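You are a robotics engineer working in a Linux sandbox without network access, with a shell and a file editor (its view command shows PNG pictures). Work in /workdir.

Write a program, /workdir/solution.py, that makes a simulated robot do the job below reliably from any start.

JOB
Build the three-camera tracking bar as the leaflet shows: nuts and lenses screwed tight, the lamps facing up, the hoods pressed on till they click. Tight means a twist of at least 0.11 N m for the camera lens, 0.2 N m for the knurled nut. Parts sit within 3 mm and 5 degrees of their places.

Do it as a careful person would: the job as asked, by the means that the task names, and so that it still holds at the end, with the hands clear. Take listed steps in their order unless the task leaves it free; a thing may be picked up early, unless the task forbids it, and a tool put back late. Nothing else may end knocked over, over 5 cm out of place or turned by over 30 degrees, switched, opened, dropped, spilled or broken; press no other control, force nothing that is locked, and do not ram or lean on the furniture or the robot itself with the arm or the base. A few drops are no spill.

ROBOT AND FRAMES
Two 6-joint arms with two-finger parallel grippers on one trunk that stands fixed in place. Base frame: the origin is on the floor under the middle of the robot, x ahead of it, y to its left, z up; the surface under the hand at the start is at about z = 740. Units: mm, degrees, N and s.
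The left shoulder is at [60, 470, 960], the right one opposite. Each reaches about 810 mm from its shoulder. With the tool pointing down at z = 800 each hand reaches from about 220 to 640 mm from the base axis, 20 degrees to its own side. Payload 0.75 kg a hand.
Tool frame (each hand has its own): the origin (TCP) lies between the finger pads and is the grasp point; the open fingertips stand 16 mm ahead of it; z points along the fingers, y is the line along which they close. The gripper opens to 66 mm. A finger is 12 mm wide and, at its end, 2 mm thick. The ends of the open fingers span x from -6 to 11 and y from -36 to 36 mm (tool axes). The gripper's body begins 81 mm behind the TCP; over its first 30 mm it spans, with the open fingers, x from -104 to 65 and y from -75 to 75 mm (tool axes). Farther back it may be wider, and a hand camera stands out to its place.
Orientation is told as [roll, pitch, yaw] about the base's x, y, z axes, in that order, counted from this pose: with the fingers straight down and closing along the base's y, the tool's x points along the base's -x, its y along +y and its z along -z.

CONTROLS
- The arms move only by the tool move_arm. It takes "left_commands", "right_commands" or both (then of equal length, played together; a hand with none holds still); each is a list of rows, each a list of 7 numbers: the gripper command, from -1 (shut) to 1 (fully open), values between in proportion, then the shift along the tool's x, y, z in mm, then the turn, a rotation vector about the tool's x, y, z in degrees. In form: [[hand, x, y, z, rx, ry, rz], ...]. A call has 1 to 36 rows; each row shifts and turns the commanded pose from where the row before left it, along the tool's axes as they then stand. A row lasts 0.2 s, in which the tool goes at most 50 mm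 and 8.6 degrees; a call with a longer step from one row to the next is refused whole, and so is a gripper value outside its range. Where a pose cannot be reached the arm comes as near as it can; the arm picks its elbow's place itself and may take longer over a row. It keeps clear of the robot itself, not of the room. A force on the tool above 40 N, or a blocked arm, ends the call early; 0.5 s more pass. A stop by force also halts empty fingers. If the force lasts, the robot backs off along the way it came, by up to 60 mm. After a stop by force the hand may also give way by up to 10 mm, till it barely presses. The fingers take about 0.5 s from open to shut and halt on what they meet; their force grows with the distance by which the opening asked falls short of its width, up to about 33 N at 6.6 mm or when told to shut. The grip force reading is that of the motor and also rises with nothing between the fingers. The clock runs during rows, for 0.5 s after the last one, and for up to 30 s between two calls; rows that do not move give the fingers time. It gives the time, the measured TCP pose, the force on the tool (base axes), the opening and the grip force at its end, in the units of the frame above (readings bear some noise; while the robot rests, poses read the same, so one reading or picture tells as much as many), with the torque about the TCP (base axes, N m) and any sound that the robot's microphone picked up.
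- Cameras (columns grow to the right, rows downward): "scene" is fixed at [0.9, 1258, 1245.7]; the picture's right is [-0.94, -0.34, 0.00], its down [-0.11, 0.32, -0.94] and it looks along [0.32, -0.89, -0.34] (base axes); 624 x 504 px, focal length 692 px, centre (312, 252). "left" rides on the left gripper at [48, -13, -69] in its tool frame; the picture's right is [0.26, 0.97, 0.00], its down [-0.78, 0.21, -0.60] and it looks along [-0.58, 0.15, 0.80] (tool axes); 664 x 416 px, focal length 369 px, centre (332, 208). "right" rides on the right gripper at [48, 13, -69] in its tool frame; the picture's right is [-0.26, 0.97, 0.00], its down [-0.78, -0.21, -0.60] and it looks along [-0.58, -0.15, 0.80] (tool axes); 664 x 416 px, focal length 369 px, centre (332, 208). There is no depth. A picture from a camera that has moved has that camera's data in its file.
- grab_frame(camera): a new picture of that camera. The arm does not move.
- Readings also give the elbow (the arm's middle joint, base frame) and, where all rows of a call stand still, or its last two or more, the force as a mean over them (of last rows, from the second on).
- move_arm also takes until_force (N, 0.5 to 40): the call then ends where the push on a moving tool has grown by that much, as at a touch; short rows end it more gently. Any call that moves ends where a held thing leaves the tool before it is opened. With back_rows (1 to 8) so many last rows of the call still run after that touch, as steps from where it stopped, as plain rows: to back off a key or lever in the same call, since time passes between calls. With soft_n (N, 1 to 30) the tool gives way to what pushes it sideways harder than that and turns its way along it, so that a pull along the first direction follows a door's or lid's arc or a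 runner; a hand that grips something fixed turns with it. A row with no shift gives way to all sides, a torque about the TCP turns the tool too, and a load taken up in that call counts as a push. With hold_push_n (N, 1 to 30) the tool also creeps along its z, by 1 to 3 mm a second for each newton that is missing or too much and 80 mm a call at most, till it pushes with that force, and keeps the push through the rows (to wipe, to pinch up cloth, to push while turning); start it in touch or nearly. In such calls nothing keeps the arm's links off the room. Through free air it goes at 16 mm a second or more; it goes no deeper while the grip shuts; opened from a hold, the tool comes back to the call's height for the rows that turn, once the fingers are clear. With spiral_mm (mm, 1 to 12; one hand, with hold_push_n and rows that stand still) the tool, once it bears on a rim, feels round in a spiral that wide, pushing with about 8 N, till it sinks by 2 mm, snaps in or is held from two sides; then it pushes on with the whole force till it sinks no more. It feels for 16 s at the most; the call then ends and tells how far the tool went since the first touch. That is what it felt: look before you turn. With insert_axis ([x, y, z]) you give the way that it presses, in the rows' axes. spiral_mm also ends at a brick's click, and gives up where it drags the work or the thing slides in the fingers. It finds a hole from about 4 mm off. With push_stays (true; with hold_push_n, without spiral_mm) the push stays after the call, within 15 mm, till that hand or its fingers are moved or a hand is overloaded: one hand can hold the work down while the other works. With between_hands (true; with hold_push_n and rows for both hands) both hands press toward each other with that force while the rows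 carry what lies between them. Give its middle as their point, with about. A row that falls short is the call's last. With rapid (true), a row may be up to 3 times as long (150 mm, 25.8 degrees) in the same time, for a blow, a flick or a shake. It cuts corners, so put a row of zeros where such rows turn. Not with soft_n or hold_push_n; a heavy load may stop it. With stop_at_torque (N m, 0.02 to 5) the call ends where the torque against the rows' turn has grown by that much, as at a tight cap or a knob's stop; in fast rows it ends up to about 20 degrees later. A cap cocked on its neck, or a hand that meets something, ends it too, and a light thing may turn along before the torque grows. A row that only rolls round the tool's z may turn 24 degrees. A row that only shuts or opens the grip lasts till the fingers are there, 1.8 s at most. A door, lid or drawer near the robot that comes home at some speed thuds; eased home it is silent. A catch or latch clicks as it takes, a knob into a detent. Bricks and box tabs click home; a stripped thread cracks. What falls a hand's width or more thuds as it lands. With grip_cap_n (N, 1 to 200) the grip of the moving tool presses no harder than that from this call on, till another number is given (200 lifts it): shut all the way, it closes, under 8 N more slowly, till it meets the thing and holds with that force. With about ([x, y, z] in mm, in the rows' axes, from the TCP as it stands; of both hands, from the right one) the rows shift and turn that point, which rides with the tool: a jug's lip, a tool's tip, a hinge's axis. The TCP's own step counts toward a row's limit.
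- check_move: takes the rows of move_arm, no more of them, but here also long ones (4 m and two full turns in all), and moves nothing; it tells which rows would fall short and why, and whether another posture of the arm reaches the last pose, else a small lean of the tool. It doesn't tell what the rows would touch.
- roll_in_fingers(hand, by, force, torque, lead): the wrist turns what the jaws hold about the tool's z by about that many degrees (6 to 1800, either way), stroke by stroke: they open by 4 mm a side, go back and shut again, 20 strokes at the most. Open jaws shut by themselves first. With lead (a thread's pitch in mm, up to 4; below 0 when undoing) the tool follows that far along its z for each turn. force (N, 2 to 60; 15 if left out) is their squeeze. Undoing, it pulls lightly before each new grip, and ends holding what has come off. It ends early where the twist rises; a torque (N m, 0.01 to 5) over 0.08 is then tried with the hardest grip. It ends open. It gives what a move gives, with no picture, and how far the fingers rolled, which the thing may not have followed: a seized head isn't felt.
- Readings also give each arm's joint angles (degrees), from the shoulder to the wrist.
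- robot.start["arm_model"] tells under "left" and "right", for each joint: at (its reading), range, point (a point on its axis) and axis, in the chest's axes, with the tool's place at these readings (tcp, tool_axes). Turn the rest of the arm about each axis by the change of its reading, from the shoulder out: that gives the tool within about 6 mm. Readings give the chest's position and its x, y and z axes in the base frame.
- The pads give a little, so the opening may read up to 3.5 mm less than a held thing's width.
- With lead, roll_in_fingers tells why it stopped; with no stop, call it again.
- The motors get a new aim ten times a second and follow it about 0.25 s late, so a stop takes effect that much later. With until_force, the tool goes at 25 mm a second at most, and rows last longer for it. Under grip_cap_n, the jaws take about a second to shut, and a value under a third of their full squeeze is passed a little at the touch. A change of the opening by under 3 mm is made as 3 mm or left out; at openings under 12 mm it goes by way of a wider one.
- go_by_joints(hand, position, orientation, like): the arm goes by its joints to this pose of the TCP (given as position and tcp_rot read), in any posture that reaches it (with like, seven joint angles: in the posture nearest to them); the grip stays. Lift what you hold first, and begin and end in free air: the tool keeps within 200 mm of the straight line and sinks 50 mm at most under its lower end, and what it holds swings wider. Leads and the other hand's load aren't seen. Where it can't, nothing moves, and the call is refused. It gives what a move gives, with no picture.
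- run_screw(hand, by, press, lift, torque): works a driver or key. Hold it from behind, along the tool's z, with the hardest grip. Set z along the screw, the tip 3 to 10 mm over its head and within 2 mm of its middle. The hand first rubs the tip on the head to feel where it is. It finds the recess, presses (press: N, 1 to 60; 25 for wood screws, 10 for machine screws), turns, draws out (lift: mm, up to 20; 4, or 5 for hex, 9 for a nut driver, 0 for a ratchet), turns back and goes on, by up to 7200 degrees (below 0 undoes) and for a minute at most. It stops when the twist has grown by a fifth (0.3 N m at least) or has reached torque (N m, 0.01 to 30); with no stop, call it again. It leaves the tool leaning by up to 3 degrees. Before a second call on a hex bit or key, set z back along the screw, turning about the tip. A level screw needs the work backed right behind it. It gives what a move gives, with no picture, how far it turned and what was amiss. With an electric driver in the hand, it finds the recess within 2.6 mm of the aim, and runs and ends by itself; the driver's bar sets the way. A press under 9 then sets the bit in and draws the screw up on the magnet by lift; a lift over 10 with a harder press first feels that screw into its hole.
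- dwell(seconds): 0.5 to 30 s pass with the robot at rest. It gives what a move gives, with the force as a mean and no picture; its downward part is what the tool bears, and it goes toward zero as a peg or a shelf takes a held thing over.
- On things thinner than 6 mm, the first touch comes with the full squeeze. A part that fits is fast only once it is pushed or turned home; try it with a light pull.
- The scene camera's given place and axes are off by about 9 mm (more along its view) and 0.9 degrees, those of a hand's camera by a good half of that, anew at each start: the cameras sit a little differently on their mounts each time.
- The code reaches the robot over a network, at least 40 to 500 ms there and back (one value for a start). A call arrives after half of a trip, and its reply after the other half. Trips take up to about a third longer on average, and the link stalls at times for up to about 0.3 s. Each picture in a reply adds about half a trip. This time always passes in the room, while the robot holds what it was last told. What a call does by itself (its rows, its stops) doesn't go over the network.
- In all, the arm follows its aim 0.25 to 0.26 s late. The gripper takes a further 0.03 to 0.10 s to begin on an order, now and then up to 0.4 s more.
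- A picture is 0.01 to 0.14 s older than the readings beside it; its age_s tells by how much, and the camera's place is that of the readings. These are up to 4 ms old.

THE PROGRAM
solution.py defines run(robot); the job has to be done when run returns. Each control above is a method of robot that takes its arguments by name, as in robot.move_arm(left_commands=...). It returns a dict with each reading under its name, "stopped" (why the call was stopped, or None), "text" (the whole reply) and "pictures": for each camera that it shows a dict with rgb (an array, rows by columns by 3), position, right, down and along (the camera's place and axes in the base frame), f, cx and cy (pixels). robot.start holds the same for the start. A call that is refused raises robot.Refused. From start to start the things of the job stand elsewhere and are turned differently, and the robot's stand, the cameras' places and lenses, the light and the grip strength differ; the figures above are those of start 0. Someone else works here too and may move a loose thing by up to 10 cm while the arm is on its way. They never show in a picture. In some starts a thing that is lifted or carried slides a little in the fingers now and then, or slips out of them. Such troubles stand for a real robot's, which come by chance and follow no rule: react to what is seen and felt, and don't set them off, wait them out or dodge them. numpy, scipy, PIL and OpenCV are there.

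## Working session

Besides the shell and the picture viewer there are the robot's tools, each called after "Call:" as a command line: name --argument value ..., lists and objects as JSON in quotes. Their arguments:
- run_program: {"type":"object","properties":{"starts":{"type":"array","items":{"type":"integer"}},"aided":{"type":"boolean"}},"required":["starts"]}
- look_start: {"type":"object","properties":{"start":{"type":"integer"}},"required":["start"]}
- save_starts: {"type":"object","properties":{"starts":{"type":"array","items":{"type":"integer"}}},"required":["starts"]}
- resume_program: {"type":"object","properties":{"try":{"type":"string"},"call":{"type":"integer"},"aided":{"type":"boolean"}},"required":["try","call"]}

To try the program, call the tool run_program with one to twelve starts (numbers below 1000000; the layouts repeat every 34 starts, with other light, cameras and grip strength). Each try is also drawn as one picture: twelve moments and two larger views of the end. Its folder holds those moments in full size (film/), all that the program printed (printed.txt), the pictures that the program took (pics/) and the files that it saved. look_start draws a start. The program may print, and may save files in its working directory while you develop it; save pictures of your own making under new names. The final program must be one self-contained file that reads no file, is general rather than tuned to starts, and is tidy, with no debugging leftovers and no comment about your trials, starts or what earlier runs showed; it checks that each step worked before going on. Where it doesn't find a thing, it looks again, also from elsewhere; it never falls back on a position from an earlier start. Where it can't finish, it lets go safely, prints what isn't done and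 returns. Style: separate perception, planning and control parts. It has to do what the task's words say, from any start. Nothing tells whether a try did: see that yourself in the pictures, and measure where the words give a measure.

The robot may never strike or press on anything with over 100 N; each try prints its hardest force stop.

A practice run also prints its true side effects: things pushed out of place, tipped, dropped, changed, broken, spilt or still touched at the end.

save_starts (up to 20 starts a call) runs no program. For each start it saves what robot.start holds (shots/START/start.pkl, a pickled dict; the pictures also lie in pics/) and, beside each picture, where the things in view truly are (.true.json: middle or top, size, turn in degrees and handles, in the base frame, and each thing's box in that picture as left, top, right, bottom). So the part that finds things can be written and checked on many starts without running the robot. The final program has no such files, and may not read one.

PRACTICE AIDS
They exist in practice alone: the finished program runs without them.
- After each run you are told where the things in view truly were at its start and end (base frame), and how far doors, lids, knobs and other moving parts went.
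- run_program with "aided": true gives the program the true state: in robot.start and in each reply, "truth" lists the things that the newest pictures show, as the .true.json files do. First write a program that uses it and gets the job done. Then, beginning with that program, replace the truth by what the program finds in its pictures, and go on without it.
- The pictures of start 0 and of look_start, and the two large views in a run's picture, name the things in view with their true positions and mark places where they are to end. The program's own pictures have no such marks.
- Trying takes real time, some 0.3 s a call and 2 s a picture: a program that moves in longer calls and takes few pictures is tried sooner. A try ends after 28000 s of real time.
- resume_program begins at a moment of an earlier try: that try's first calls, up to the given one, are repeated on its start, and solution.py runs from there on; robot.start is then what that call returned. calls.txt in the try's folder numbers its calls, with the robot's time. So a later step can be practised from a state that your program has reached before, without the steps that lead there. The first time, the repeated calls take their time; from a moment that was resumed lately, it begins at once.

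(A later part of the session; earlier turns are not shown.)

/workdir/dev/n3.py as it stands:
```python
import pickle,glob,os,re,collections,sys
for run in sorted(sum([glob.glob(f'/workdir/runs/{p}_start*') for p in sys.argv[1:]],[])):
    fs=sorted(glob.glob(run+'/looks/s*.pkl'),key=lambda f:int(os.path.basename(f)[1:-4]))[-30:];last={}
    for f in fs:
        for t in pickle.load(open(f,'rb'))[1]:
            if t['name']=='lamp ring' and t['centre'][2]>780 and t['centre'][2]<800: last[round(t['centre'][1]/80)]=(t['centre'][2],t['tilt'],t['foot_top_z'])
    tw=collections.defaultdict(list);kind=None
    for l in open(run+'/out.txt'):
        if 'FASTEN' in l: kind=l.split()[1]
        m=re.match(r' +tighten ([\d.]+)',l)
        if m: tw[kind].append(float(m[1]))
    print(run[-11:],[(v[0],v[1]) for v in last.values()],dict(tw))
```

```bash
cd /workdir && sed -n 262,345p runs/046_start230/out.txt | cut -c1-230
```

```text
      stroke 82 stop False twist 0.13 [85.1  5.1 65.7] F [ 2.1 -3.2  4.9] 25.3
      settle 3 calls [-0.3 -0.3 -0.1]
      close [88.4  7.6 66.5] -> [88.4  7.5 66.6] 25.3
      press 3 [88.4  7.5 66.6] -> [88.5  7.5 66.3] F [ 2.8 -2.7  5.5]
      settle 2 calls [-0.2  0.   2.3]
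      close [89.4  8.1 68.9] -> [89.1  7.7 69.2] 25.3
      press 3 [89.1  7.7 69.2] -> [89.1  7.6 69.1] F [ 4.7 -4.6  5.4]
      tighten 0.30 idle [0.12 0.07 0.06 0.08 0.1  0.1  0.07 0.11 0.08] net [0.34, 0.3, 0.24, 0.19, 0.08, -0.01, 0.11, 0.29, 0.35] [25.5, 25.8, 26.0, 26.0, 25.8, 25.5, 25.3, 25.3, 25.3] [91.7  4.2 68.7]
    look 399 l chassis s0.84 [432.  -30.7 748.5] y91.8 t0.1 |T [433.0, -35.0, 770.0] y-89.0 t0 ; nut s0.00 [428.5  49.4 791.7] y33.4 t0.0 |T [431.0, 45.0, 792.0] y159.0 t0
         rel [80.2  0.9 42.7] tilt 0.1 yaw 0.00 T [80.  -0.6] 44.0
== call 399 t 747 real 1005 step nut x1 missing []
  MOVE right nut [ 362.9 -151.9  748.3] lean 0 twist 0 yaw 15 -> ('slot', -80.0) [ 434.5 -110.7  799.9] yaw -0
    look 402 r nut s0.00 [ 363.2 -153.5  748.8] y-2.2 t0.1 |T [367.0, -156.0, 748.0] y73.0 t0
      settle 3 calls [ 0.6  1.  -1.4]
      sink True [-117.9   65.8   22.1] [-119.    66.9   20.1] F [-2.7 -2.5  2.5]
    taken open 26.0 off [0.4 0.5 0.1] F [1.2 0.  4.9]
      !! 410 [] stopped in row 4 (right hand): the held thing left the tool; the commanded pose is now the measured 
  SETBACK <run_path>.Setback: stopped in row 4 (right hand): the held thing left the tool; the commanded pose is now the measured one
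== call 410 t 773 real 1026 step nut x1 missing ['nut']
    + new nut s0.00 [ 361.5 -215.1  748. ] y8.7 t0.0 |T [367.0, -215.0, 748.0] y-73.0 t180
    look 412 r 
== call 412 t 777 real 1031 step nut x1 missing []
  MOVE right nut [ 361.5 -215.1  748. ] lean 0 twist 0 yaw 15 -> ('slot', -80.0) [ 432.6 -112.3  799.1] yaw -0
    look 414 r nut s0.00 [ 363.6 -212.7  748.6] y73.9 t179.9 |T [367.0, -215.0, 748.0] y-73.0 t180
  SETBACK <run_path>.Setback: the nut lies otherwise than planned for
== call 414 t 782 real 1037 step nut x1 missing []
  MOVE right nut [ 363.6 -212.7  748.6] lean -40 twist 0 yaw -240 -> down [ 541.4 -220.   753.7] yaw -260
    look 416 r nut s0.00 [ 365.5 -214.5  747.5] y73.9 t179.9 |T [367.0, -215.0, 748.0] y-73.0 t180
      settle 4 calls [-0.6 -0.6 -1.1]
      sink True [-171.4   76.1   16.9] [-169.1   74.6   15.1] F [-0.3 -0.2  3.3]
    taken open 25.3 off [-0.3 -1.5 -1. ] F [-1.2 -2.7  3.6]
      !! 424 [] stopped in row 7 (right hand): the held thing left the tool; the commanded pose is now the measured 
  SETBACK <run_path>.Setback: stopped in row 7 (right hand): the held thing left the tool; the commanded pose is now the measured one
== call 424 t 807 real 1058 step nut x1 missing ['nut']
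    + new nut s0.00 [ 338.5 -209.2  748. ] y1.4 t0.0 |T [344.0, -210.0, 748.0] y-76.0 t180
    look 426 r 
== call 426 t 811 real 1063 step nut x1 missing []
  MOVE right nut [ 338.5 -209.2  748. ] lean 0 twist 0 yaw 45 -> ('slot', -80.0) [ 434.6 -113.5  799.1] yaw 0
    look 428 r nut s0.00 [ 340.5 -207.5  748.4] y-164.1 t179.9 |T [344.0, -210.0, 748.0] y-76.0 t180
  SETBACK <run_path>.Setback: the nut lies otherwise than planned for
== call 428 t 815 real 1067 step nut x1 missing []
  MOVE right nut [ 340.5 -207.5  748.4] lean -40 twist 0 yaw -255 -> down [ 383.5 -300.   754.1] yaw -20
    look 430 r nut s0.00 [ 341.2 -208.   749.6] y-164.1 t179.9 |T [344.0, -210.0, 748.0] y-76.0 t180
      settle 1 calls [-0.1 -0.2 -1.2]
      sink True [-164.2   95.3   17.7] [-165.5   95.6   12.5] F [-1.6 -1.5  2.5]
    taken open 26.0 off [-0.6  1.3  3.8] F [-3.1 -4.5  4.7]
    look 437 r nut(stale) s0.00 [ 381.2 -299.5  782.8] y-20.5 t94.3 |T [382.0, -301.0, 782.0] y138.0 t94
      press 3 [-260.2   59.2   14.3] -> [-259.9   58.9   14.1] F [-0.4 -1.8  4.7]
    look 443 r 
== call 443 t 850 real 1096 step nut x1 missing []
  MOVE right nut [ 379.6 -300.3  753.8] lean -30 twist 0 yaw -21 -> down [ 398.5 -420.   751.8] yaw -40
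    look 445 r nut s0.00 [ 378.1 -297.3  752.7] y-18.6 t90.0 |T [381.0, -302.0, 754.0] y70.0 t90
      settle 0 calls [-1.   0.4 -0.6]
      sink True [-267.1   53.5   18.1] [-267.6   53.6   14.5] F [-4.2 -2.4  5.3]
    taken open 25.1 off [0.2 0.7 1.2] F [-3.6 -0.9  5.6]
    look 451 r nut s0.91 [ 395.5 -420.1  782.7] y48.7 t13.1 |T [397.0, -421.0, 782.0] y-24.0 t15
      press 3 [-385.7   43.     5.4] -> [-385.4   43.5    3.8] F [1.9 1.  3.2]
    look 457 r 
== call 457 t 883 real 1128 step nut x1 missing []
  MOVE right nut [ 397.  -416.7  747.9] lean 0 twist 0 yaw 15 -> ('slot', -80.0) [ 432.4 -110.5  800.5] yaw 0
    look 459 r nut s0.00 [ 396.7 -415.3  746.4] y48.8 t0.0 |T [398.0, -418.0, 748.0] y-25.0 t0
      settle 2 calls [-0.3 -0.  -1.6]
      sink True [-382.8   40.8   18. ] [-383.    41.8   14.6] F [-1.5 -0.8  3.2]
    taken open 25.5 off [0.9 0.5 1.5] F [1.2 0.2 5.1]
      !! 465 [] stopped in row 6 (right hand): the held thing left the tool; the commanded pose is now the measured 
  SETBACK <run_path>.Setback: stopped in row 6 (right hand): the held thing left the tool; the commanded pose is now the measured one
== call 465 t 901 real 1140 step nut x1 missing ['nut']
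    + new nut s0.00 [ 393.4 -415.1  748. ] y1.4 t0.0 |T [398.0, -419.0, 748.0] y-29.0 t0
    look 467 r 
== call 467 t 905 real 1143 step nut x1 missing []
  MOVE right nut [ 393.4 -415.1  748. ] lean 0 twist 0 yaw 0 -> ('slot', -80.0) [ 432.4 -110.5  800.5] yaw 0
    look 469 r nut s0.00 [ 395.  -415.8  747.9] y1.4 t0.1 |T [398.0, -419.0, 748.0] y-29.0 t0
      settle 0 calls [ 0.1  0.2 -0.3]
      sink True [-383.9   42.    20.8] [-383.5   43.    17.5] F [-2.4  0.9  3.3]
    taken open 26.0 off [ 0.6 -0.3  0.5] F [-3.3 -0.4  1.6]
    look 475 r chassis s0.96 [429.5 -31.8 747.7] y91.8 t0.6 |T [433.0, -35.0, 770.0] y-89.0 t0 ; nut s0.97 [ 432.8 -114.8  824. ] y1.9 t2.0 |T [436.0, -118.0, 824.0] y-29.0 t1
         rel [-82.9   0.3  76.1] tilt 1.6 yaw -0.00 T [-83.1  -0.3] 75.0 held [ 2.9  0.1 19.5] open 26.0
      settle 2 calls [ 0.7  0.  -0.3]
    look 478 r chassis s0.95 [429.9 -31.7 747.5] y91.8 t0.3 |T [433.0, -35.0, 770.0] y-89.0 t0 ; nut s0.98 [ 433.4 -111.6  814.2] y1.7 t0.3 |T [437.0, -115.0, 814.0] y-29.0 t1
         rel [-79.7  -0.6  66.5] tilt 0.1 yaw -0.00 T [-80.1  -1.4] 66.0 held [ 2.8  0.1 19.5] open 26.0
      sink True [-79.7  -0.6  66.5] [-81.3   1.7  60. ] [-81.    1.1  53.1] F [-2.3 -3.2  0.9]
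      sink True [-81.    1.1  53.1] [-80.6   1.2  52.3] [-80.7   1.1  52.2] [-80.7   1.1  52.2] F [-2.1 -3.  14.1]
      press 4 [-80.7   1.1  52.2] -> [-80.6   1.1  52.2] F [-2.5 -2.6 12. ]
    look 485 r chassis s0.91 [430.8 -31.6 747.6] y91.5 t0.1 |T [433.0, -35.0, 770.0] y-89.0 t0 ; nut s0.91 [ 431.6 -112.2  800.1] y1.7 t1.5 |T [435.0, -115.0, 799.0] y-29.0 t0
```

View /workdir/view/m.png

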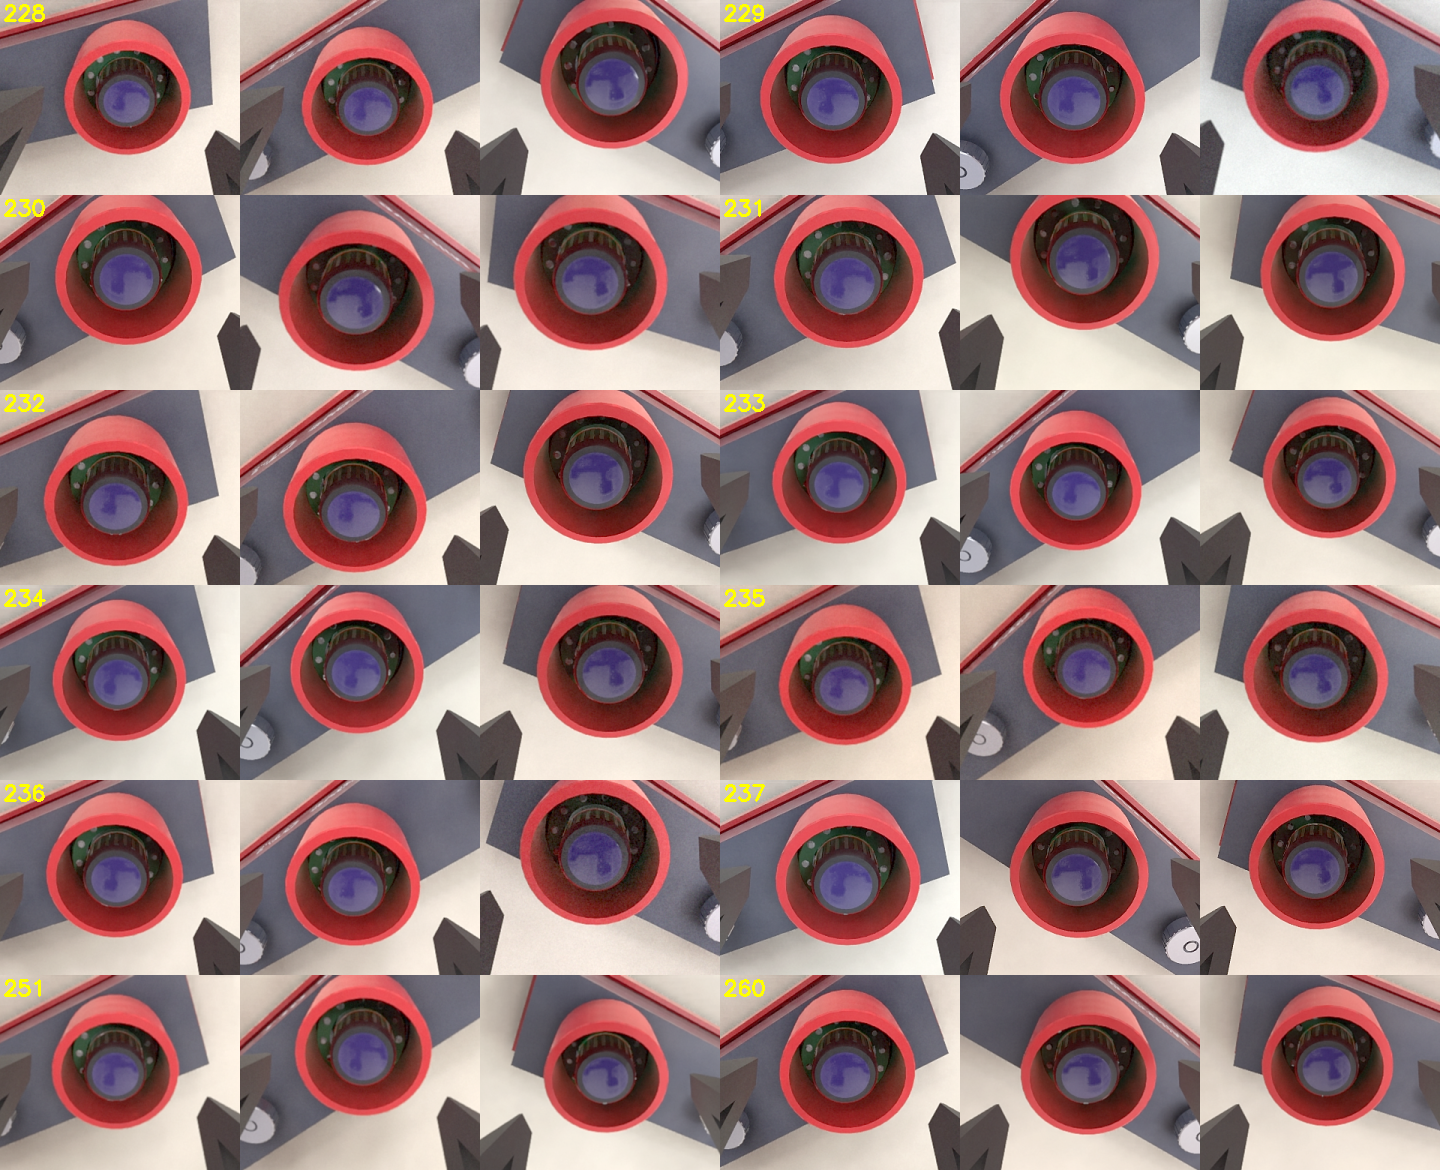

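```bash
cd /workdir && for s in 231 232; do n=$(grep -n "did not get down" runs/046_start$s/out.txt | head -1 | cut -d: -f1); sed -n "$((n-7)),$((n+10))p" runs/046_start$s/out.txt | cut -c1-220; echo; done; python dev/n3.py 046 2>&1 | tail -14
```

```text
    look 1143 r chassis s0.92 [430.1 -37.2 748.1] y91.1 t0.4 |T [431.0, -35.0, 770.0] y-89.0 t0 ; hood s0.00 [430.2 -36.5 804.5] y1.7 t1.6 |T [431.0, -35.0, 803.0] y-10.0 t0
         rel [ 0.8  0.7 46.5] tilt 1.2 yaw -0.00 T [0. 0.] 45.0
== call 1143 t 2460 real 3203 step hood x1 missing []
  FASTEN hood 0.0
    look 1145 r chassis s0.97 [430.3 -37.6 748.2] y91.3 t0.1 |T [431.0, -35.0, 770.0] y-89.0 t0 ; hood s0.00 [430.3 -37.1 804.8] y2.0 t1.1 |T [431.0, -35.0, 803.0] y-10.0 t0
         rel [ 0.5  0.4 46.7] tilt 1.0 yaw 0.00 T [0. 0.] 45.0
      settle 4 calls [-0.9 -0.7 -3.3]
  SETBACK <run_path>.Setback: the open fingers did not get down round the part
== call 1151 t 2479 real 3221 step hood x1 missing []
  FASTEN hood 0.0
    look 1153 r chassis s0.96 [430.1 -37.5 748.3] y91.3 t0.1 |T [431.0, -35.0, 770.0] y-89.0 t0 ; hood s0.00 [430.1 -37.  804.9] y1.9 t1.1 |T [431.0, -35.0, 803.0] y-10.0 t0
         rel [ 0.5  0.4 46.7] tilt 1.0 yaw 0.00 T [0. 0.] 45.0
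      settle 2 calls [-0.2  0.5  0.8]
      settle 1 calls [ 0.6 -0.2  1. ]
      close [ 3.  -2.8 75.2] -> [ 3.4 -3.1 76.1] 53.4
      wiggle 2 -> [ 3.4 -3.1 75. ] F [ -8.3 -10.    7.8]
      press 8 [ 3.4 -3.1 75. ] -> [ 3.6 -3.1 74.8] F [-7.6 -7.9 15.1]
      !! 1161 ['heard: snap'] 

    look 989 r chassis s0.87 [440.6  36.1 748. ] y89.4 t0.4 |T [439.0, 41.0, 770.0] y-90.0 t0 ; hood s0.00 [440.4  37.5 804.2] y20.9 t1.3 |T [438.0, 42.0, 803.0] y126.0 t0
         rel [ 1.   0.8 46.3] tilt 0.9 yaw 0.00 T [1. 1.] 45.0
== call 989 t 2065 real 2682 step hood x2 missing []
  FASTEN hood 0.0
    look 992 l chassis s0.96 [439.1  39.  747. ] y89.7 t0.3 |T [439.0, 41.0, 770.0] y-90.0 t0 ; hood s0.00 [438.7  40.3 803.8] y21.2 t1.1 |T [438.0, 42.0, 803.0] y126.0 t0
         rel [ 1.5  0.9 46.9] tilt 0.8 yaw -0.00 T [1. 1.] 45.0
      settle 2 calls [-0.5  1.  -1.7]
  SETBACK <run_path>.Setback: the open fingers did not get down round the part
== call 996 t 2085 real 2698 step hood x2 missing []
  FASTEN hood 0.0
    look 998 l chassis s0.93 [439.   39.1 746.6] y89.8 t0.3 |T [439.0, 41.0, 770.0] y-90.0 t0 ; hood s0.00 [438.6  40.5 803.4] y21.2 t1.2 |T [438.0, 42.0, 803.0] y126.0 t0
         rel [ 1.5  0.9 46.9] tilt 0.9 yaw 0.00 T [1. 1.] 45.0
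      settle 2 calls [0.6 0.2 1. ]
      settle 2 calls [-0.4  0.5 -1.5]
      close [-0.6 -1.3 74.3] -> [-0.6 -1.3 74.2] 53.4
      wiggle 2 -> [-1.1 -1.5 74.1] F [-5.9  6.4  9. ]
      press 8 [-1.1 -1.5 74.1] -> [-1.  -1.5 74. ] F [ 4.3 -4.7 15.9]
      !! 1007 ['heard: snap'] 

46_start228 [(789.0, 0), (789.0, 0), (789.0, 0)] {'nut': [0.31, 0.33], 'lens': [0.23, 0.26, 0.25]}
46_start229 [(789.0, 0), (789.0, 0), (789.0, 0)] {'nut': [0.29, 0.38], 'lens': [0.21, 0.25, 0.33]}
46_start230 [(789.0, 0), (789.0, 0), (789.0, 0)] {'nut': [0.3, 0.29], 'lens': [0.26, 0.33, 0.25]}
46_start231 [(789.0, 0), (789.0, 0), (789.0, 0)] {'nut': [0.32, 0.33], 'lens': [0.29, 0.26, 0.29]}
46_start232 [(789.0, 0), (789.0, 0), (789.0, 0), (789.0, 0)] {'nut': [0.34, 0.38], 'lens': [0.28, 0.26, 0.21]}
46_start233 [(789.0, 0), (789.0, 0), (789.0, 0)] {'nut': [0.38, 0.35], 'lens': [0.29, 0.34, 0.21]}
46_start234 [(789.0, 0), (789.0, 0), (789.0, 0)] {'nut': [0.32, 0.37], 'lens': [0.2, 0.2, 0.25]}
46_start235 [(789.0, 0), (789.0, 0), (789.0, 0)] {'nut': [0.37, 0.3], 'lens': [0.36, 0.26, 0.35]}
46_start236 [(789.0, 0), (789.0, 0), (789.0, 0)] {'nut': [0.34, 0.33], 'lens': [0.26, 0.22, 0.33]}
46_start237 [(789.0, 0), (789.0, 0), (789.0, 0)] {'nut': [0.36, 0.38], 'lens': [0.25, 0.29, 0.36]}
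46_start251 [(789.0, 0), (789.0, 0), (789.0, 0)] {'nut': [0.29, 0.3], 'lens': [0.23, 0.28, 0.26]}
46_start260 [(789.0, 0), (789.0, 0), (789.0, 0)] {'nut': [0.33, 0.38], 'lens': [0.2, 0.23, 0.32]}
```

```bash
cd /workdir && awk '$1>=1143 && $1<=1157' runs/046_start231/joints.txt | cut -c1-230; echo; awk '$1>=990 && $1<=1003' runs/046_start232/joints.txt | cut -c1-230; grep -n "HOOD" src/*.py | cut -c1-220
```

```text
1144 r fasten.travel.go                 n15 q [49.12 51.14 46.53  1.94 81.53 -1.64] lead [-0.35  1.28 -0.78 -0.07  0.23 -0.1 ] p [430.3 -36.8 861.9] F [-5.2 -5.1  1. ] o 66.0
1146 r fasten.descend.settle            n6 q [49.09 52.89 45.8   1.94 80.71 -1.8 ] lead [-0.27  0.92 -0.8  -0.21  0.28  0.31] p [432.3 -34.9 848.2] F [ -9.5 -10.8   0.3] o 66.0
1147 r fasten.descend.settle            n4 q [49.22 54.22 43.61  1.72 81.95 -1.4 ] lead [ 0.25 -0.18  1.33  0.01 -1.05 -0.11] p [433.4 -32.8 846.2] F [-7.1 -9.4  0.8] o 66.0
1148 r fasten.descend.settle            n4 q [49.24 54.32 43.46  1.62 82.01 -1.36] lead [ 0.23 -0.28  0.52 -0.08  0.4  -0.21] p [433.7 -32.7 846. ] F [-1.9 -2.3  0.2] o 66.0
1149 r fasten.descend.settle            n4 q [49.24 54.3  44.33  1.61 81.86 -1.37] lead [ 0.24 -0.26 -0.51 -0.13  0.67 -0.18] p [431.7 -35.1 841.7] F [5.  5.3 0. ] o 66.0
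1150 r fasten.descend.glide             n9 q [49.15 56.25 47.45  1.7  77.8  -1.88] lead [-0.33 -0.29  0.41  0.17 -1.03  0.2 ] p [429.2 -38.9 806.3] F [-7.3 -8.1  1.5] o 66.0
1151 r fasten.descend.glide             n8 q [49.06 55.56 45.15  1.77 81.48 -1.67] lead [-0.24 -1.92 -0.04  0.01  0.31 -0.11] p [429.3 -39.8 825. ] F [ 0.3  1.3 -4.3] o 66.0
1152 r fasten.travel.go                 n9 q [49.11 51.02 47.    1.74 81.08 -1.73] lead [ 0.31 -0.   -0.27  0.06  0.52 -0.02] p [430.7 -37.4 860.6] F [ 9.3 10.3 -2. ] o 66.0
1154 r fasten.descend.settle            n6 q [49.22 51.72 46.67  1.75 80.51 -1.74] lead [ 0.18  2.03 -1.51  0.05  0.38 -0.03] p [431.3 -35.1 855.4] F [ -8.1 -10.    1.3] o 66.0
1155 r fasten.descend.settle            n5 q [49.21 53.38 45.32  1.84 80.8  -1.76] lead [-0.35  0.45 -0.19  0.03  0.05  0.17] p [432.2 -33.8 845.8] F [-7.  -6.2  1.6] o 66.0
1156 r fasten.descend.glide             n10 q [49.04 55.55 47.63  1.85 76.72 -1.76] lead [-0.2   0.38  0.29 -0.14  0.03  0.17] p [432.7 -35.7 812.2] F [-4.3 -5.9  2.1] o 66.0
1157 r click.grip_upright.settle        n4 q [49.2  55.46 47.06  1.54 77.26 -1.41] lead [ 0.28 -0.74  0.16  0.18 -0.47 -0.12] p [432.9 -34.6 816. ] F [-0.1  0.  -1.5] o 66.0

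990 r travel.park.go                   n18 q [  6.02 -12.05 127.98  -2.3   60.65   4.58] lead [ 0.53  0.98 -0.22 -2.14 -0.22  1.37] p [ 326.5 -447.4  934.9] F [ 5.5  1.5 -0.2] o 66.0
991 l fasten.travel.go                 n16 q [49.26 55.05 41.5  -4.06 85.23  2.08] lead [ 0.46 -0.2   0.1   0.68 -0.59 -0.34] p [442.9  40.7 851.7] F [-11.2  12.2  -0.4] o 66.0
993 l fasten.descend.settle            n5 q [49.29 54.99 42.8  -3.7  83.08  2.11] lead [ 0.37 -1.14  1.28  0.36 -0.34 -0.11] p [443.3  38.  845.5] F [ 8.4 -8.4  0.8] o 66.0
994 l fasten.descend.settle            n4 q [49.3  54.96 43.29 -3.28 83.2   2.07] lead [ 0.32 -0.6  -0.12  0.12  0.23 -0.13] p [440.5  38.7 843.3] F [ 8.8 -9.7  0.2] o 66.0
995 l fasten.descend.glide             n9 q [49.32 56.41 47.13 -3.03 77.99  2.02] lead [ 0.35  0.41 -0.44 -0.19  0.24 -0.03] p [438.3  39.7 808.9] F [-1.6  0.1  1.6] o 66.0
996 l fasten.descend.glide             n8 q [49.35 55.14 45.67 -3.07 81.82  1.86] lead [ 0.3  -1.25 -1.01 -0.05  0.22  0.16] p [435.8  42.3 829.2] F [ 0.1 -0.3 -4.2] o 66.0
997 l fasten.travel.go                 n9 q [49.42 53.43 43.41 -3.29 84.29  1.82] lead [ 0.3  -0.75  0.77 -0.1  -0.65  0.12] p [438.8  39.  858. ] F [ 7.2 -8.1 -1.5] o 66.0
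999 l fasten.descend.settle            n6 q [49.23 53.89 43.69 -3.23 82.44  1.63] lead [-0.21  0.91  0.05 -0.    0.11  0.04] p [443.   36.8 851.9] F [-4.8  4.6  0.7] o 66.0
1000 l fasten.descend.settle            n5 q [49.29 54.21 44.2  -3.32 82.2   1.61] lead [ 0.36  0.72  0.15 -0.05  0.13  0.22] p [441.5  38.  846. ] F [-2.4  2.4  2.8] o 66.0
1001 l fasten.descend.glide             n10 q [49.47 56.07 46.48 -3.46 78.09  1.96] lead [ 0.2   0.71  0.3   0.1   0.1  -0.11] p [440.6  37.  815.6] F [ 0.3 -0.5  3.7] o 66.0
1002 l click.grip_upright.settle        n4 q [49.48 56.05 46.78 -3.46 77.92  1.98] lead [ 0.19  0.64  0.   -0.28  0.3   0.13] p [440.1  37.5 814.3] F [-0.2  0.3  2.4] o 66.0
1003 l click.grip_upright.settle        n4 q [49.49 56.13 46.78 -3.77 77.93  1.95] lead [ 0.18  0.54 -0.    0.01 -0.12  0.16] p [440.6  38.3 813.5] F [-4.7  5.3  2.5] o 66.0
src/d_parts.py:186:HOOD = Kind("hood", 3, tube_shape(RED, 54.6, 47.2, 34.8), red, 54.6, 34.8, 14)
src/d_parts.py:187:SMALL_KINDS = (HOOD, RING, LENS, CAMERA, NUT)
src/d_parts.py:188:ON_COLLAR = (RING, HOOD)                 # these may come to rest a little tilted, on a collar's edge
src/e_finding.py:98:    for rotation in kind.attitudes((0, 45, 90) if kind in (HOOD, CAMERA) else (0, 45, 90, 135, 180)):
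src/f_world.py:229:        reversible = thing.lying if kind is CAMERA else 180 in kind.tilts or kind in self.disturbed - {HOOD}
src/g_plan.py:64:            [Slot(HOOD, x, 92, 54, 46, 44, grip=75) for x in STATIONS]]
src/i_skills.py:225:        self.descend(arm, self.upright_over(arm, part, slot, 0 if slot.turns else PAD_MIDDLE), 30 if part.kind is HOOD else 24)
```

```bash
cd /workdir && cat src/head.txt src/a_geometry.py src/b_kinematics.py src/d_parts.py; awk 'length>125{print FILENAME": "FNR": "length}' src/*.py
```

```text
"""Builds the three-camera tracking bar.

Perception fits edge models of the parts to the hand cameras' pictures and keeps a model of the table.
Planning chooses grasps, places and routes in that model. Control moves the soft arms, corrects them by
sight, and checks each step. The job looks at the model anew before every move, so a part that was moved,
or has slipped, is found again and dealt with like any other.
"""
import copy
import itertools

import cv2
import numpy as np
from scipy import ndimage, optimize
from scipy.spatial.transform import Rotation
import copy
import itertools

import cv2
import numpy as np
from scipy import ndimage, optimize
from scipy.spatial.transform import Rotation


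# ======================================================================================
# Geometry
# ======================================================================================

X, Y, Z = np.eye(3)
TOOL_DOWN = np.diag([-1.0, 1.0, -1.0])


def unit(v):
    v = np.asarray(v, float)
    return v / np.maximum(np.linalg.norm(v, axis=-1, keepdims=True), 1e-12)


def turn(rotvec):
    """Rotation matrix of a rotation vector (radians)."""
    return cv2.Rodrigues(np.asarray(rotvec, float).reshape(3))[0]


def turn_about(axis, degrees):
    return turn(unit(axis) * np.radians(degrees))


def rotvec_of(rotation):
    return Rotation.from_matrix(rotation).as_rotvec()


def turn_between(a, b):
    """Shortest rotation that takes direction a to direction b."""
    a, b = unit(a), unit(b)
    axis = np.cross(a, b)
    return turn(unit(axis) * np.arctan2(np.linalg.norm(axis), a @ b))


def angle_between(a, b):
    return float(np.degrees(np.arccos(np.clip(unit(a) @ unit(b), -1, 1))))


def angle_about(axis, a, b):
    """The turn about a unit axis, in radians, that takes direction a toward direction b."""
    return np.arctan2(np.cross(a, b) @ axis, a @ b - (a @ axis) * (b @ axis))


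def wrap(angle, period=360.0):
    return (angle + period / 2) % period - period / 2


def heading(v):
    return float(np.degrees(np.arctan2(v[1], v[0])))


def level(degrees):
    """Horizontal unit vector with this heading."""
    return np.array([np.cos(np.radians(degrees)), np.sin(np.radians(degrees)), 0.0])


def frame(rotation=None, position=(0, 0, 0)):
    pose = np.eye(4)
    if rotation is not None:
        pose[:3, :3] = rotation
    pose[:3, 3] = position
    return pose


def shift(x=0.0, y=0.0, z=0.0):
    return frame(None, (x, y, z))


def moved(pose, by):
    return frame(pose[:3, :3], pose[:3, 3] + by)


def inverse(pose):
    return frame(pose[:3, :3].T, -pose[:3, :3].T @ pose[:3, 3])


def carry(pose, points):
    return np.asarray(points, float) @ pose[:3, :3].T + pose[:3, 3]


def between(a, b, part):
    """The pose that far on the straight way from a to b."""
    return frame(a[:3, :3] @ turn(part * rotvec_of(a[:3, :3].T @ b[:3, :3])), a[:3, 3] + part * (b[:3, 3] - a[:3, 3]))


def nudge(step):
    """Pose of a six-vector: shift in mm, then rotation vector in radians."""
    return frame(turn(step[3:]), step[:3])


def step_of(pose):
    return np.r_[pose[:3, 3], rotvec_of(pose[:3, :3])]


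def adjoint(pose):
    """Takes a small step in the pose's own frame to the frame that the pose is given in."""
    rotation, (x, y, z) = pose[:3, :3], pose[:3, 3]
    cross = np.array([[0, -z, y], [z, 0, -x], [-y, x, 0]])
    return np.block([[rotation, cross @ rotation], [np.zeros((3, 3)), rotation]])


def spread(mm, degrees):
    """Covariance of a pose from standard deviations along and about its axes."""
    return np.diag(np.r_[np.broadcast_to(mm, 3), np.radians(np.broadcast_to(degrees, 3))] ** 2)


def nearest_rotation(matrix):
    u, _, vt = np.linalg.svd(matrix)
    return u @ vt
from a_geometry import *
# ======================================================================================
# Kinematics
# ======================================================================================

WRIST_TO_TCP = 200.0


class Chain:
    """The six joints of one arm, as the robot describes them. Angles are in radians."""

    def __init__(self, model, chest):
        self.listed = [i for i, axis in enumerate(model["axis"]) if np.any(axis)]
        self.home = self.angles(model["at"])
        self.low, self.high = np.radians(model["range"])[self.listed].T
        self.points = carry(chest, np.array(model["point"])[self.listed])
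        self.axes = unit(np.array(model["axis"])[self.listed] @ chest[:3, :3].T)
        self.tool = chest @ frame(nearest_rotation(np.array(model["tool_axes"]).T), model["tcp"])
        self.shoulder = self.points[1]

    @property
    def handedness(self):
        """1 if the last joint's angle grows as the tool rolls about its z, else -1."""
        return np.sign(self.axes[5] @ self.tool[:3, 2])

    def angles(self, readings):
        return np.radians(readings)[self.listed]

    def pose_and_jacobian(self, joints):
        rotation, position = np.eye(3), np.zeros(3)
        axes, points = np.empty((2, 6, 3))
        for i, angle in enumerate(joints - self.home):
            axes[i], points[i] = rotation @ self.axes[i], rotation @ self.points[i] + position
            rotation = rotation @ turn(self.axes[i] * angle)
            position = points[i] - rotation @ self.points[i]
        pose = frame(rotation, position) @ self.tool
        return pose, np.vstack([np.cross(axes, pose[:3, 3] - points).T, axes.T])

    def pose(self, joints):
        return self.pose_and_jacobian(joints)[0]

    def nearest(self, pose, joints):
        """The joint angles that come nearest to a pose, sought from the given ones."""
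        scale = np.repeat([1.0, WRIST_TO_TCP], 3)
        for _ in range(25):
            now, jacobian = self.pose_and_jacobian(joints)
            miss = scale * np.r_[pose[:3, 3] - now[:3, 3], rotvec_of(pose[:3, :3] @ now[:3, :3].T)]
            if np.linalg.norm(miss) < 0.01:
                break
            jacobian *= scale[:, None]
            step = np.linalg.solve(jacobian.T @ jacobian + 4 * np.eye(6), jacobian.T @ miss)
            joints = joints + step / max(1.0, np.abs(step).max() / 0.4)
        return joints

    def stretch(self, pose):
        """How far the wrist is from the shoulder with the tool at this pose."""
        return float(np.linalg.norm(pose[:3, 3] - WRIST_TO_TCP * pose[:3, 2] - self.shoulder))

    def posture(self, pose):
        """Joint angles for a pose with the elbow up and the wrist bent down, or None."""
        wrist = pose[:3, 3] - WRIST_TO_TCP * pose[:3, 2] - self.shoulder
        upper, fore = self.points[2] - self.points[1], self.points[4] - self.points[2]
        a, b, c = np.linalg.norm([upper, fore, wrist], axis=1)
        if not abs(a - b) < c < a + b:
            return None
        ahead, outward = np.cross(self.axes[1], Z), unit(wrist * (1, 1, 0))
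        rise = np.arcsin(wrist[2] / c)
        upper_rise = rise + np.arccos((a * a + c * c - b * b) / (2 * a * c))
        fore_rise = rise - np.arccos((b * b + c * c - a * a) / (2 * b * c))
        forearm = outward * np.cos(fore_rise) + Z * np.sin(fore_rise)
        joints = self.home.copy()
        joints[0] += angle_about(self.axes[0], ahead, outward)
        joints[1] += np.arctan2(upper[2], upper @ ahead) - upper_rise
        joints[2] += np.arctan2(fore[2], fore @ ahead) - fore_rise - (joints[1] - self.home[1])
        joints[3] = angle_about(forearm, -Z, pose[:3, 2]) * np.sign(self.axes[3] @ fore)
        joints[4] = np.radians(angle_between(forearm, pose[:3, 2]))
        now, jacobian = self.pose_and_jacobian(joints)
        joints[5] = wrap(joints[5] + angle_about(jacobian[3:, 5], now[:3, 0], pose[:3, 0]), 2 * np.pi)
        usable = fore_rise > np.radians(-78) and joints[4] > np.radians(12) and abs(joints[3]) < np.radians(110)
        return self.nearest(pose, joints) if usable and self.allows(joints) else None

    def allows(self, joints, margin=np.radians([9, 2.5, 5, 9, 9, 9])):
        return bool(np.all(joints > self.low + margin) and np.all(joints < self.high - margin))


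def orientation(roll, pitch, yaw):
    """The tool's axes for angles as the robot tells them."""
    return Rotation.from_euler("xyz", (roll, pitch, yaw), degrees=True).as_matrix() @ TOOL_DOWN


def hand_axes(yaw, lean=0.0):
    """Tool axes with the hand camera facing along yaw, and the fingers leaning that way by lean."""
    return turn_about(Z, yaw) @ turn_about(Y, -lean) @ TOOL_DOWN
from c_vision import *
# ======================================================================================
# Perception: the parts' looks and measures (mm; a part's origin is the middle of its foot)
# ======================================================================================

STATIONS = (-160.0, 0.0, 160.0)          # pockets, along the chassis
STUDS = (-80.0, 80.0)
BOARDS = (-116.0, -44.0, 44.0, 116.0)    # green circuit boards


def chassis_shape():
    shape = Shape((RED, 1))
    shape.solid(Box((420.6, 68.6), 3.3, 11))
    shape.solid(Box((420.6, 68.6), 3.3, 15.3), Box((411, 58.8), -1, 99))
    shape.rectangle((420.6, 68.6), 15.3, slope=-1, gap=4)
    shape.rectangle((420.6, 68.6), 3.3, slope=1, gap=4)
    for x in STATIONS:
        shape.solid(Box(41.7, 11, 18.1, (x, 0)), Box(34.2, -1, 99, (x, 0)))
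        shape.solid(Box(41.7, 11, 19.7, (x, 0)), Box(37.3, -1, 99, (x, 0)))
        shape.rectangle(41.7, 19.7, (RED, -1), (x, 0), outline=None)
        shape.rectangle(34.2, 18.1, (RED, 1), (x, 0))
    for x in BOARDS:
        shape.rectangle((32.1, 24.3), 11.6, (GREEN, 1), (x, 0))
    for x in STUDS:
        shape.solid(Cylinder(14, 11, 40.5, (x, 0)))
        shape.solid(Cylinder(8, 11, 59, (x, 0)))
        shape.barrel(8, 46, 58, (LIGHT, 1, FAINT), (x, 0), outline=None)
    return shape


def cover_shape():
    shape, opening = Shape((GLASS, 1), play=0.7), (LIGHT, 1, FAINT)
    shape.solid(Box((410, 57.9), 0, 32.8), Box((404, 51.9), -1, 99))
    shape.solid(Box((410, 57.9), 29.8, 32.8), *[Cylinder(31.8, -1, 99, (x, 0)) for x in STATIONS])
    shape.rectangle((410, 57.9), 32.8, (ANY, 1, FAINT), slope=-1, gap=4)
    shape.rectangle((410, 57.9), 0, slope=1, gap=4)
    shape.uprights((410, 57.9), 0, 32.8)
    for x in STATIONS:
        shape.solid(Cylinder(46.3, 32.8, 35.4, (x, 0)), Cylinder(44.4, 0, 99, (x, 0)))
        shape.circle(31.8, 32.8, opening, (x, 0), outline=opening, only=NEAR)
        shape.circle(31.8, 29.8, opening, (x, 0), outline=opening, only=FAR)
        for z in (29.8, 32.8):
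            shape.circle(31.8, z, None, (x, 0), outline=(LIGHT, -1), hole=True, only=UNDER)
        shape.circle(46.3, 32.8, (LIGHT, -1, FAINT), (x, 0), only=NEAR)
        shape.circle(44.4, 35.4, (LIGHT, -1, FAINT), (x, 0), outline=None, only=FAR)
    return shape


def camera_shape():
    shape = Shape((ANY, 1))
    for size in ((33.6, 29.4), (29.4, 33.6)):
        shape.solid(Box(size, 0, 28.2))
        shape.uprights(size, 1.5, 27.5, (ANY, 1, FAINT), only=SHALLOW)
    shape.solid(Box(31.6, 0, 29.4))
    shape.solid(Cylinder(19.8, 0, 35.8))
    shape.rectangle(33.6, 28.2, (ANY, 1), corner=3, slope=-1)
    shape.rectangle(33.6, 0.2, corner=3, slope=1)
    shape.rectangle(33.6, 0.2, (ANY, 1), corner=3, slope=1, outline=None, only=SHALLOW)
    shape.circle(12.9, 37, (GLASS, 1), only=STEEP)
    shape.circle(19.8, 35.8, (ANY, 1), count=24, only=FAR)
    shape.circle(18, 35.9, slope=-1, count=24, only=SHALLOW)
    shape.barrel(19.8, 30.5, 35.5, count=5)
    return shape


def nut_shape():
    shape = Shape((ANY, 1))
    shape.solid(Cylinder(27, 5.8, 15.6))
    shape.circle(27, 15.6, (ANY, 1), slope=-1)
    shape.circle(27, 5.8, slope=1)
    shape.circle(8.4, 16, (LIGHT, -1), count=20)
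    shape.barrel(27, 6.8, 14.6, count=5)
    shape.solid(Cylinder(18, 0, 5.8))
    shape.circle(18, 0, (ANY, 1, FAINT), slope=1, outline=(ANY, 1, FAINT), count=28)
    shape.circle(8.4, 0, (LIGHT, -1), count=20)
    return shape


def lens_shape():
    shape, foot = Shape((BLACK, 1)), (BLACK, 1, FAINT)
    shape.solid(Cylinder(27.2, 0.4, 33.9))
    shape.circle(27.2, 0.4, slope=1, outline=foot, only=STEEP)
    shape.circle(27.2, 0.4, slope=1, only=SHALLOW)
    shape.circle(26.4, 33.9, slope=-1)
    shape.barrel(27.2, 1, 12.7, outline=foot)
    shape.barrel(28.3, 17, 31)
    shape.circle(27.7, 13.9, (LIGHT, 1), slope=100, outline=None)
    shape.circle(27.7, 15.5, (LIGHT, 1), slope=-100, outline=None)
    shape.circle(20.9, 34.3, (BLUE, 1), only=STEEP)
    return shape


def tube_shape(cue, outer, inner, height):
    shape = Shape((cue, 1))
    shape.solid(Cylinder(outer, 0, height), Cylinder(inner, -1, 99))
    shape.circle(outer, height, slope=-1, count=60)
    shape.circle(outer + 0.3, 0, slope=1, count=60)
    shape.barrel(outer, 0, height)
    shape.circle(inner, height, (cue, 1, FAINT), count=48, hole=True)
    shape.circle(inner + 0.8, 0, slope=1, count=48, hole=True)
    return shape


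def fingers_shape(opening):
    """The finger tips' outline in the tool frame."""
    shape = Shape((LIGHT, -1))
    for side in (-1, 1):
        far, near = (np.array([x, side * opening / 2, 17.2]) for x in (-0.8, 9.1))
        outer = near + side * 2.17 * Y
        shape.line(far + 0.7 * X, near - 0.7 * X, (0, side, -1), (LIGHT, -1), gap=0.7)
        shape.line(far - Z / 2, far + 40 * np.array([-0.362, side * 0.1, -1]), (1, side, 0), (LIGHT, -1), gap=1.5)
        shape.line(outer - Z / 2, outer + 30 * np.array([0.195, side * 0.428, -1]), (-1, -side * 0.2, -0.3),
                   (LIGHT, -1), gap=1.5)
    return shape


FINGER_HULLS = (np.array([(-0.8, 0, 17.2), (9.1, 0, 17.2), (9.1, 2.2, 17.2), (-0.8, 2.2, 17.2),
                          (-22.5, 6, -43), (20.8, 4, -43), (20.8, 28, -43), (-22.5, 28, -43)]),
                np.array([(x, y, z) for x, z in ((20, -36), (28.5, -47), (28.5, -60), (-20, -60), (-20, -36))
                          for y in (5, 32)]))
HAND_HULL = np.array(list(itertools.product((-104, 75), (-75, 75), (-55, -300))))


def finger_hulls(tool, opening):
    return [carry(tool, (hull + opening / 2 * Y) * (1, side, 1)) for side in (-1, 1) for hull in FINGER_HULLS]


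def red(picture):
    return picture.tints[RED] > 0.12


def green(picture):
    return grown(picture.tints[GREEN] > 0.045, 1)


def slate(picture):
    return (picture.tints[BLUE] > 0.045) & (picture.light < 0.55)


def black(picture):
    return (picture.light < 0.42) & (np.abs(picture.tints).max(0) < 0.07)


def silver(picture):
    return (cv2.GaussianBlur(picture.tints[BLUE], (0, 0), 1) > 0.018) & (picture.light > 0.45)


def bare(picture):
    return (cv2.GaussianBlur(picture.tints[BLUE], (0, 0), 1) < 0.014) & (np.abs(picture.tints).max(0) < 0.05)


class Kind:
    """A kind of part.

    width is what the fingers close on, with their tips at the height tip over its foot. Of its height,
    boss stands out of its body. It looks the same after a turn by period (0: it is round). It is first
    sought resting with one of the tilts.
    """

    def __init__(self, name, count, shape, colour, width, height, tip, period=0, tilts=(0,), boss=0.0):
        self.name, self.count, self.shape, self.colour = name, count, shape, colour
        self.width, self.height, self.tip, self.period, self.tilts = width, height, tip, period, tilts
        self.long, self.boss = period == 180, boss

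    def resting(self, place, rotation, floor=TABLE):
        """The pose of such a part, turned like this, that touches the floor with its middle over this place."""
        pose = frame(rotation) @ shift(z=-self.height / 2)
        return moved(pose, (*place[:2], floor - self.shape.lowest(pose)))

    def flipped(self, pose):
        """A pose with the top and foot of its body exchanged."""
        return pose @ frame(turn_about(Y, 180), (self.height - self.boss) * Z)

    def attitudes(self, tilts):
        """Rotations that sample the ways in which it can have these tilts."""
        return [turn_about(Z, yaw) @ turn_about(Y, tilt) for tilt in tilts
                for yaw in (range(0, 360, 45) if tilt % 180 else range(0, max(self.period, 1), 30))]


CHASSIS = Kind("chassis", 1, chassis_shape(), red, 68.6, 15, 12.5, period=180)
COVER = Kind("cover", 1, cover_shape(), slate, 57.8, 33, 11, period=180)
CAMERA = Kind("camera", 3, camera_shape(), silver, 33.6, 37, 14, period=90, boss=8.6)
NUT = Kind("nut", 2, nut_shape(), silver, 26.5, 16, 3)
LENS = Kind("lens", 3, lens_shape(), black, 27.2, 34, 15, tilts=(0, 90, 180))
RING = Kind("lamp ring", 3, tube_shape(GREEN, 42.6, 29.5, 10.1), green, 42.6, 10.1, 4, tilts=(0, 180))
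HOOD = Kind("hood", 3, tube_shape(RED, 54.6, 47.2, 34.8), red, 54.6, 34.8, 14)
SMALL_KINDS = (HOOD, RING, LENS, CAMERA, NUT)
ON_COLLAR = (RING, HOOD)                 # these may come to rest a little tilted, on a collar's edge
src/e_finding.py: 160: 130
src/f_world.py: 251: 134
src/g_plan.py: 203: 126
src/g_plan.py: 329: 127
src/g_plan.py: 378: 127
src/i_skills.py: 225: 127
src/j_job.py: 40: 128
```

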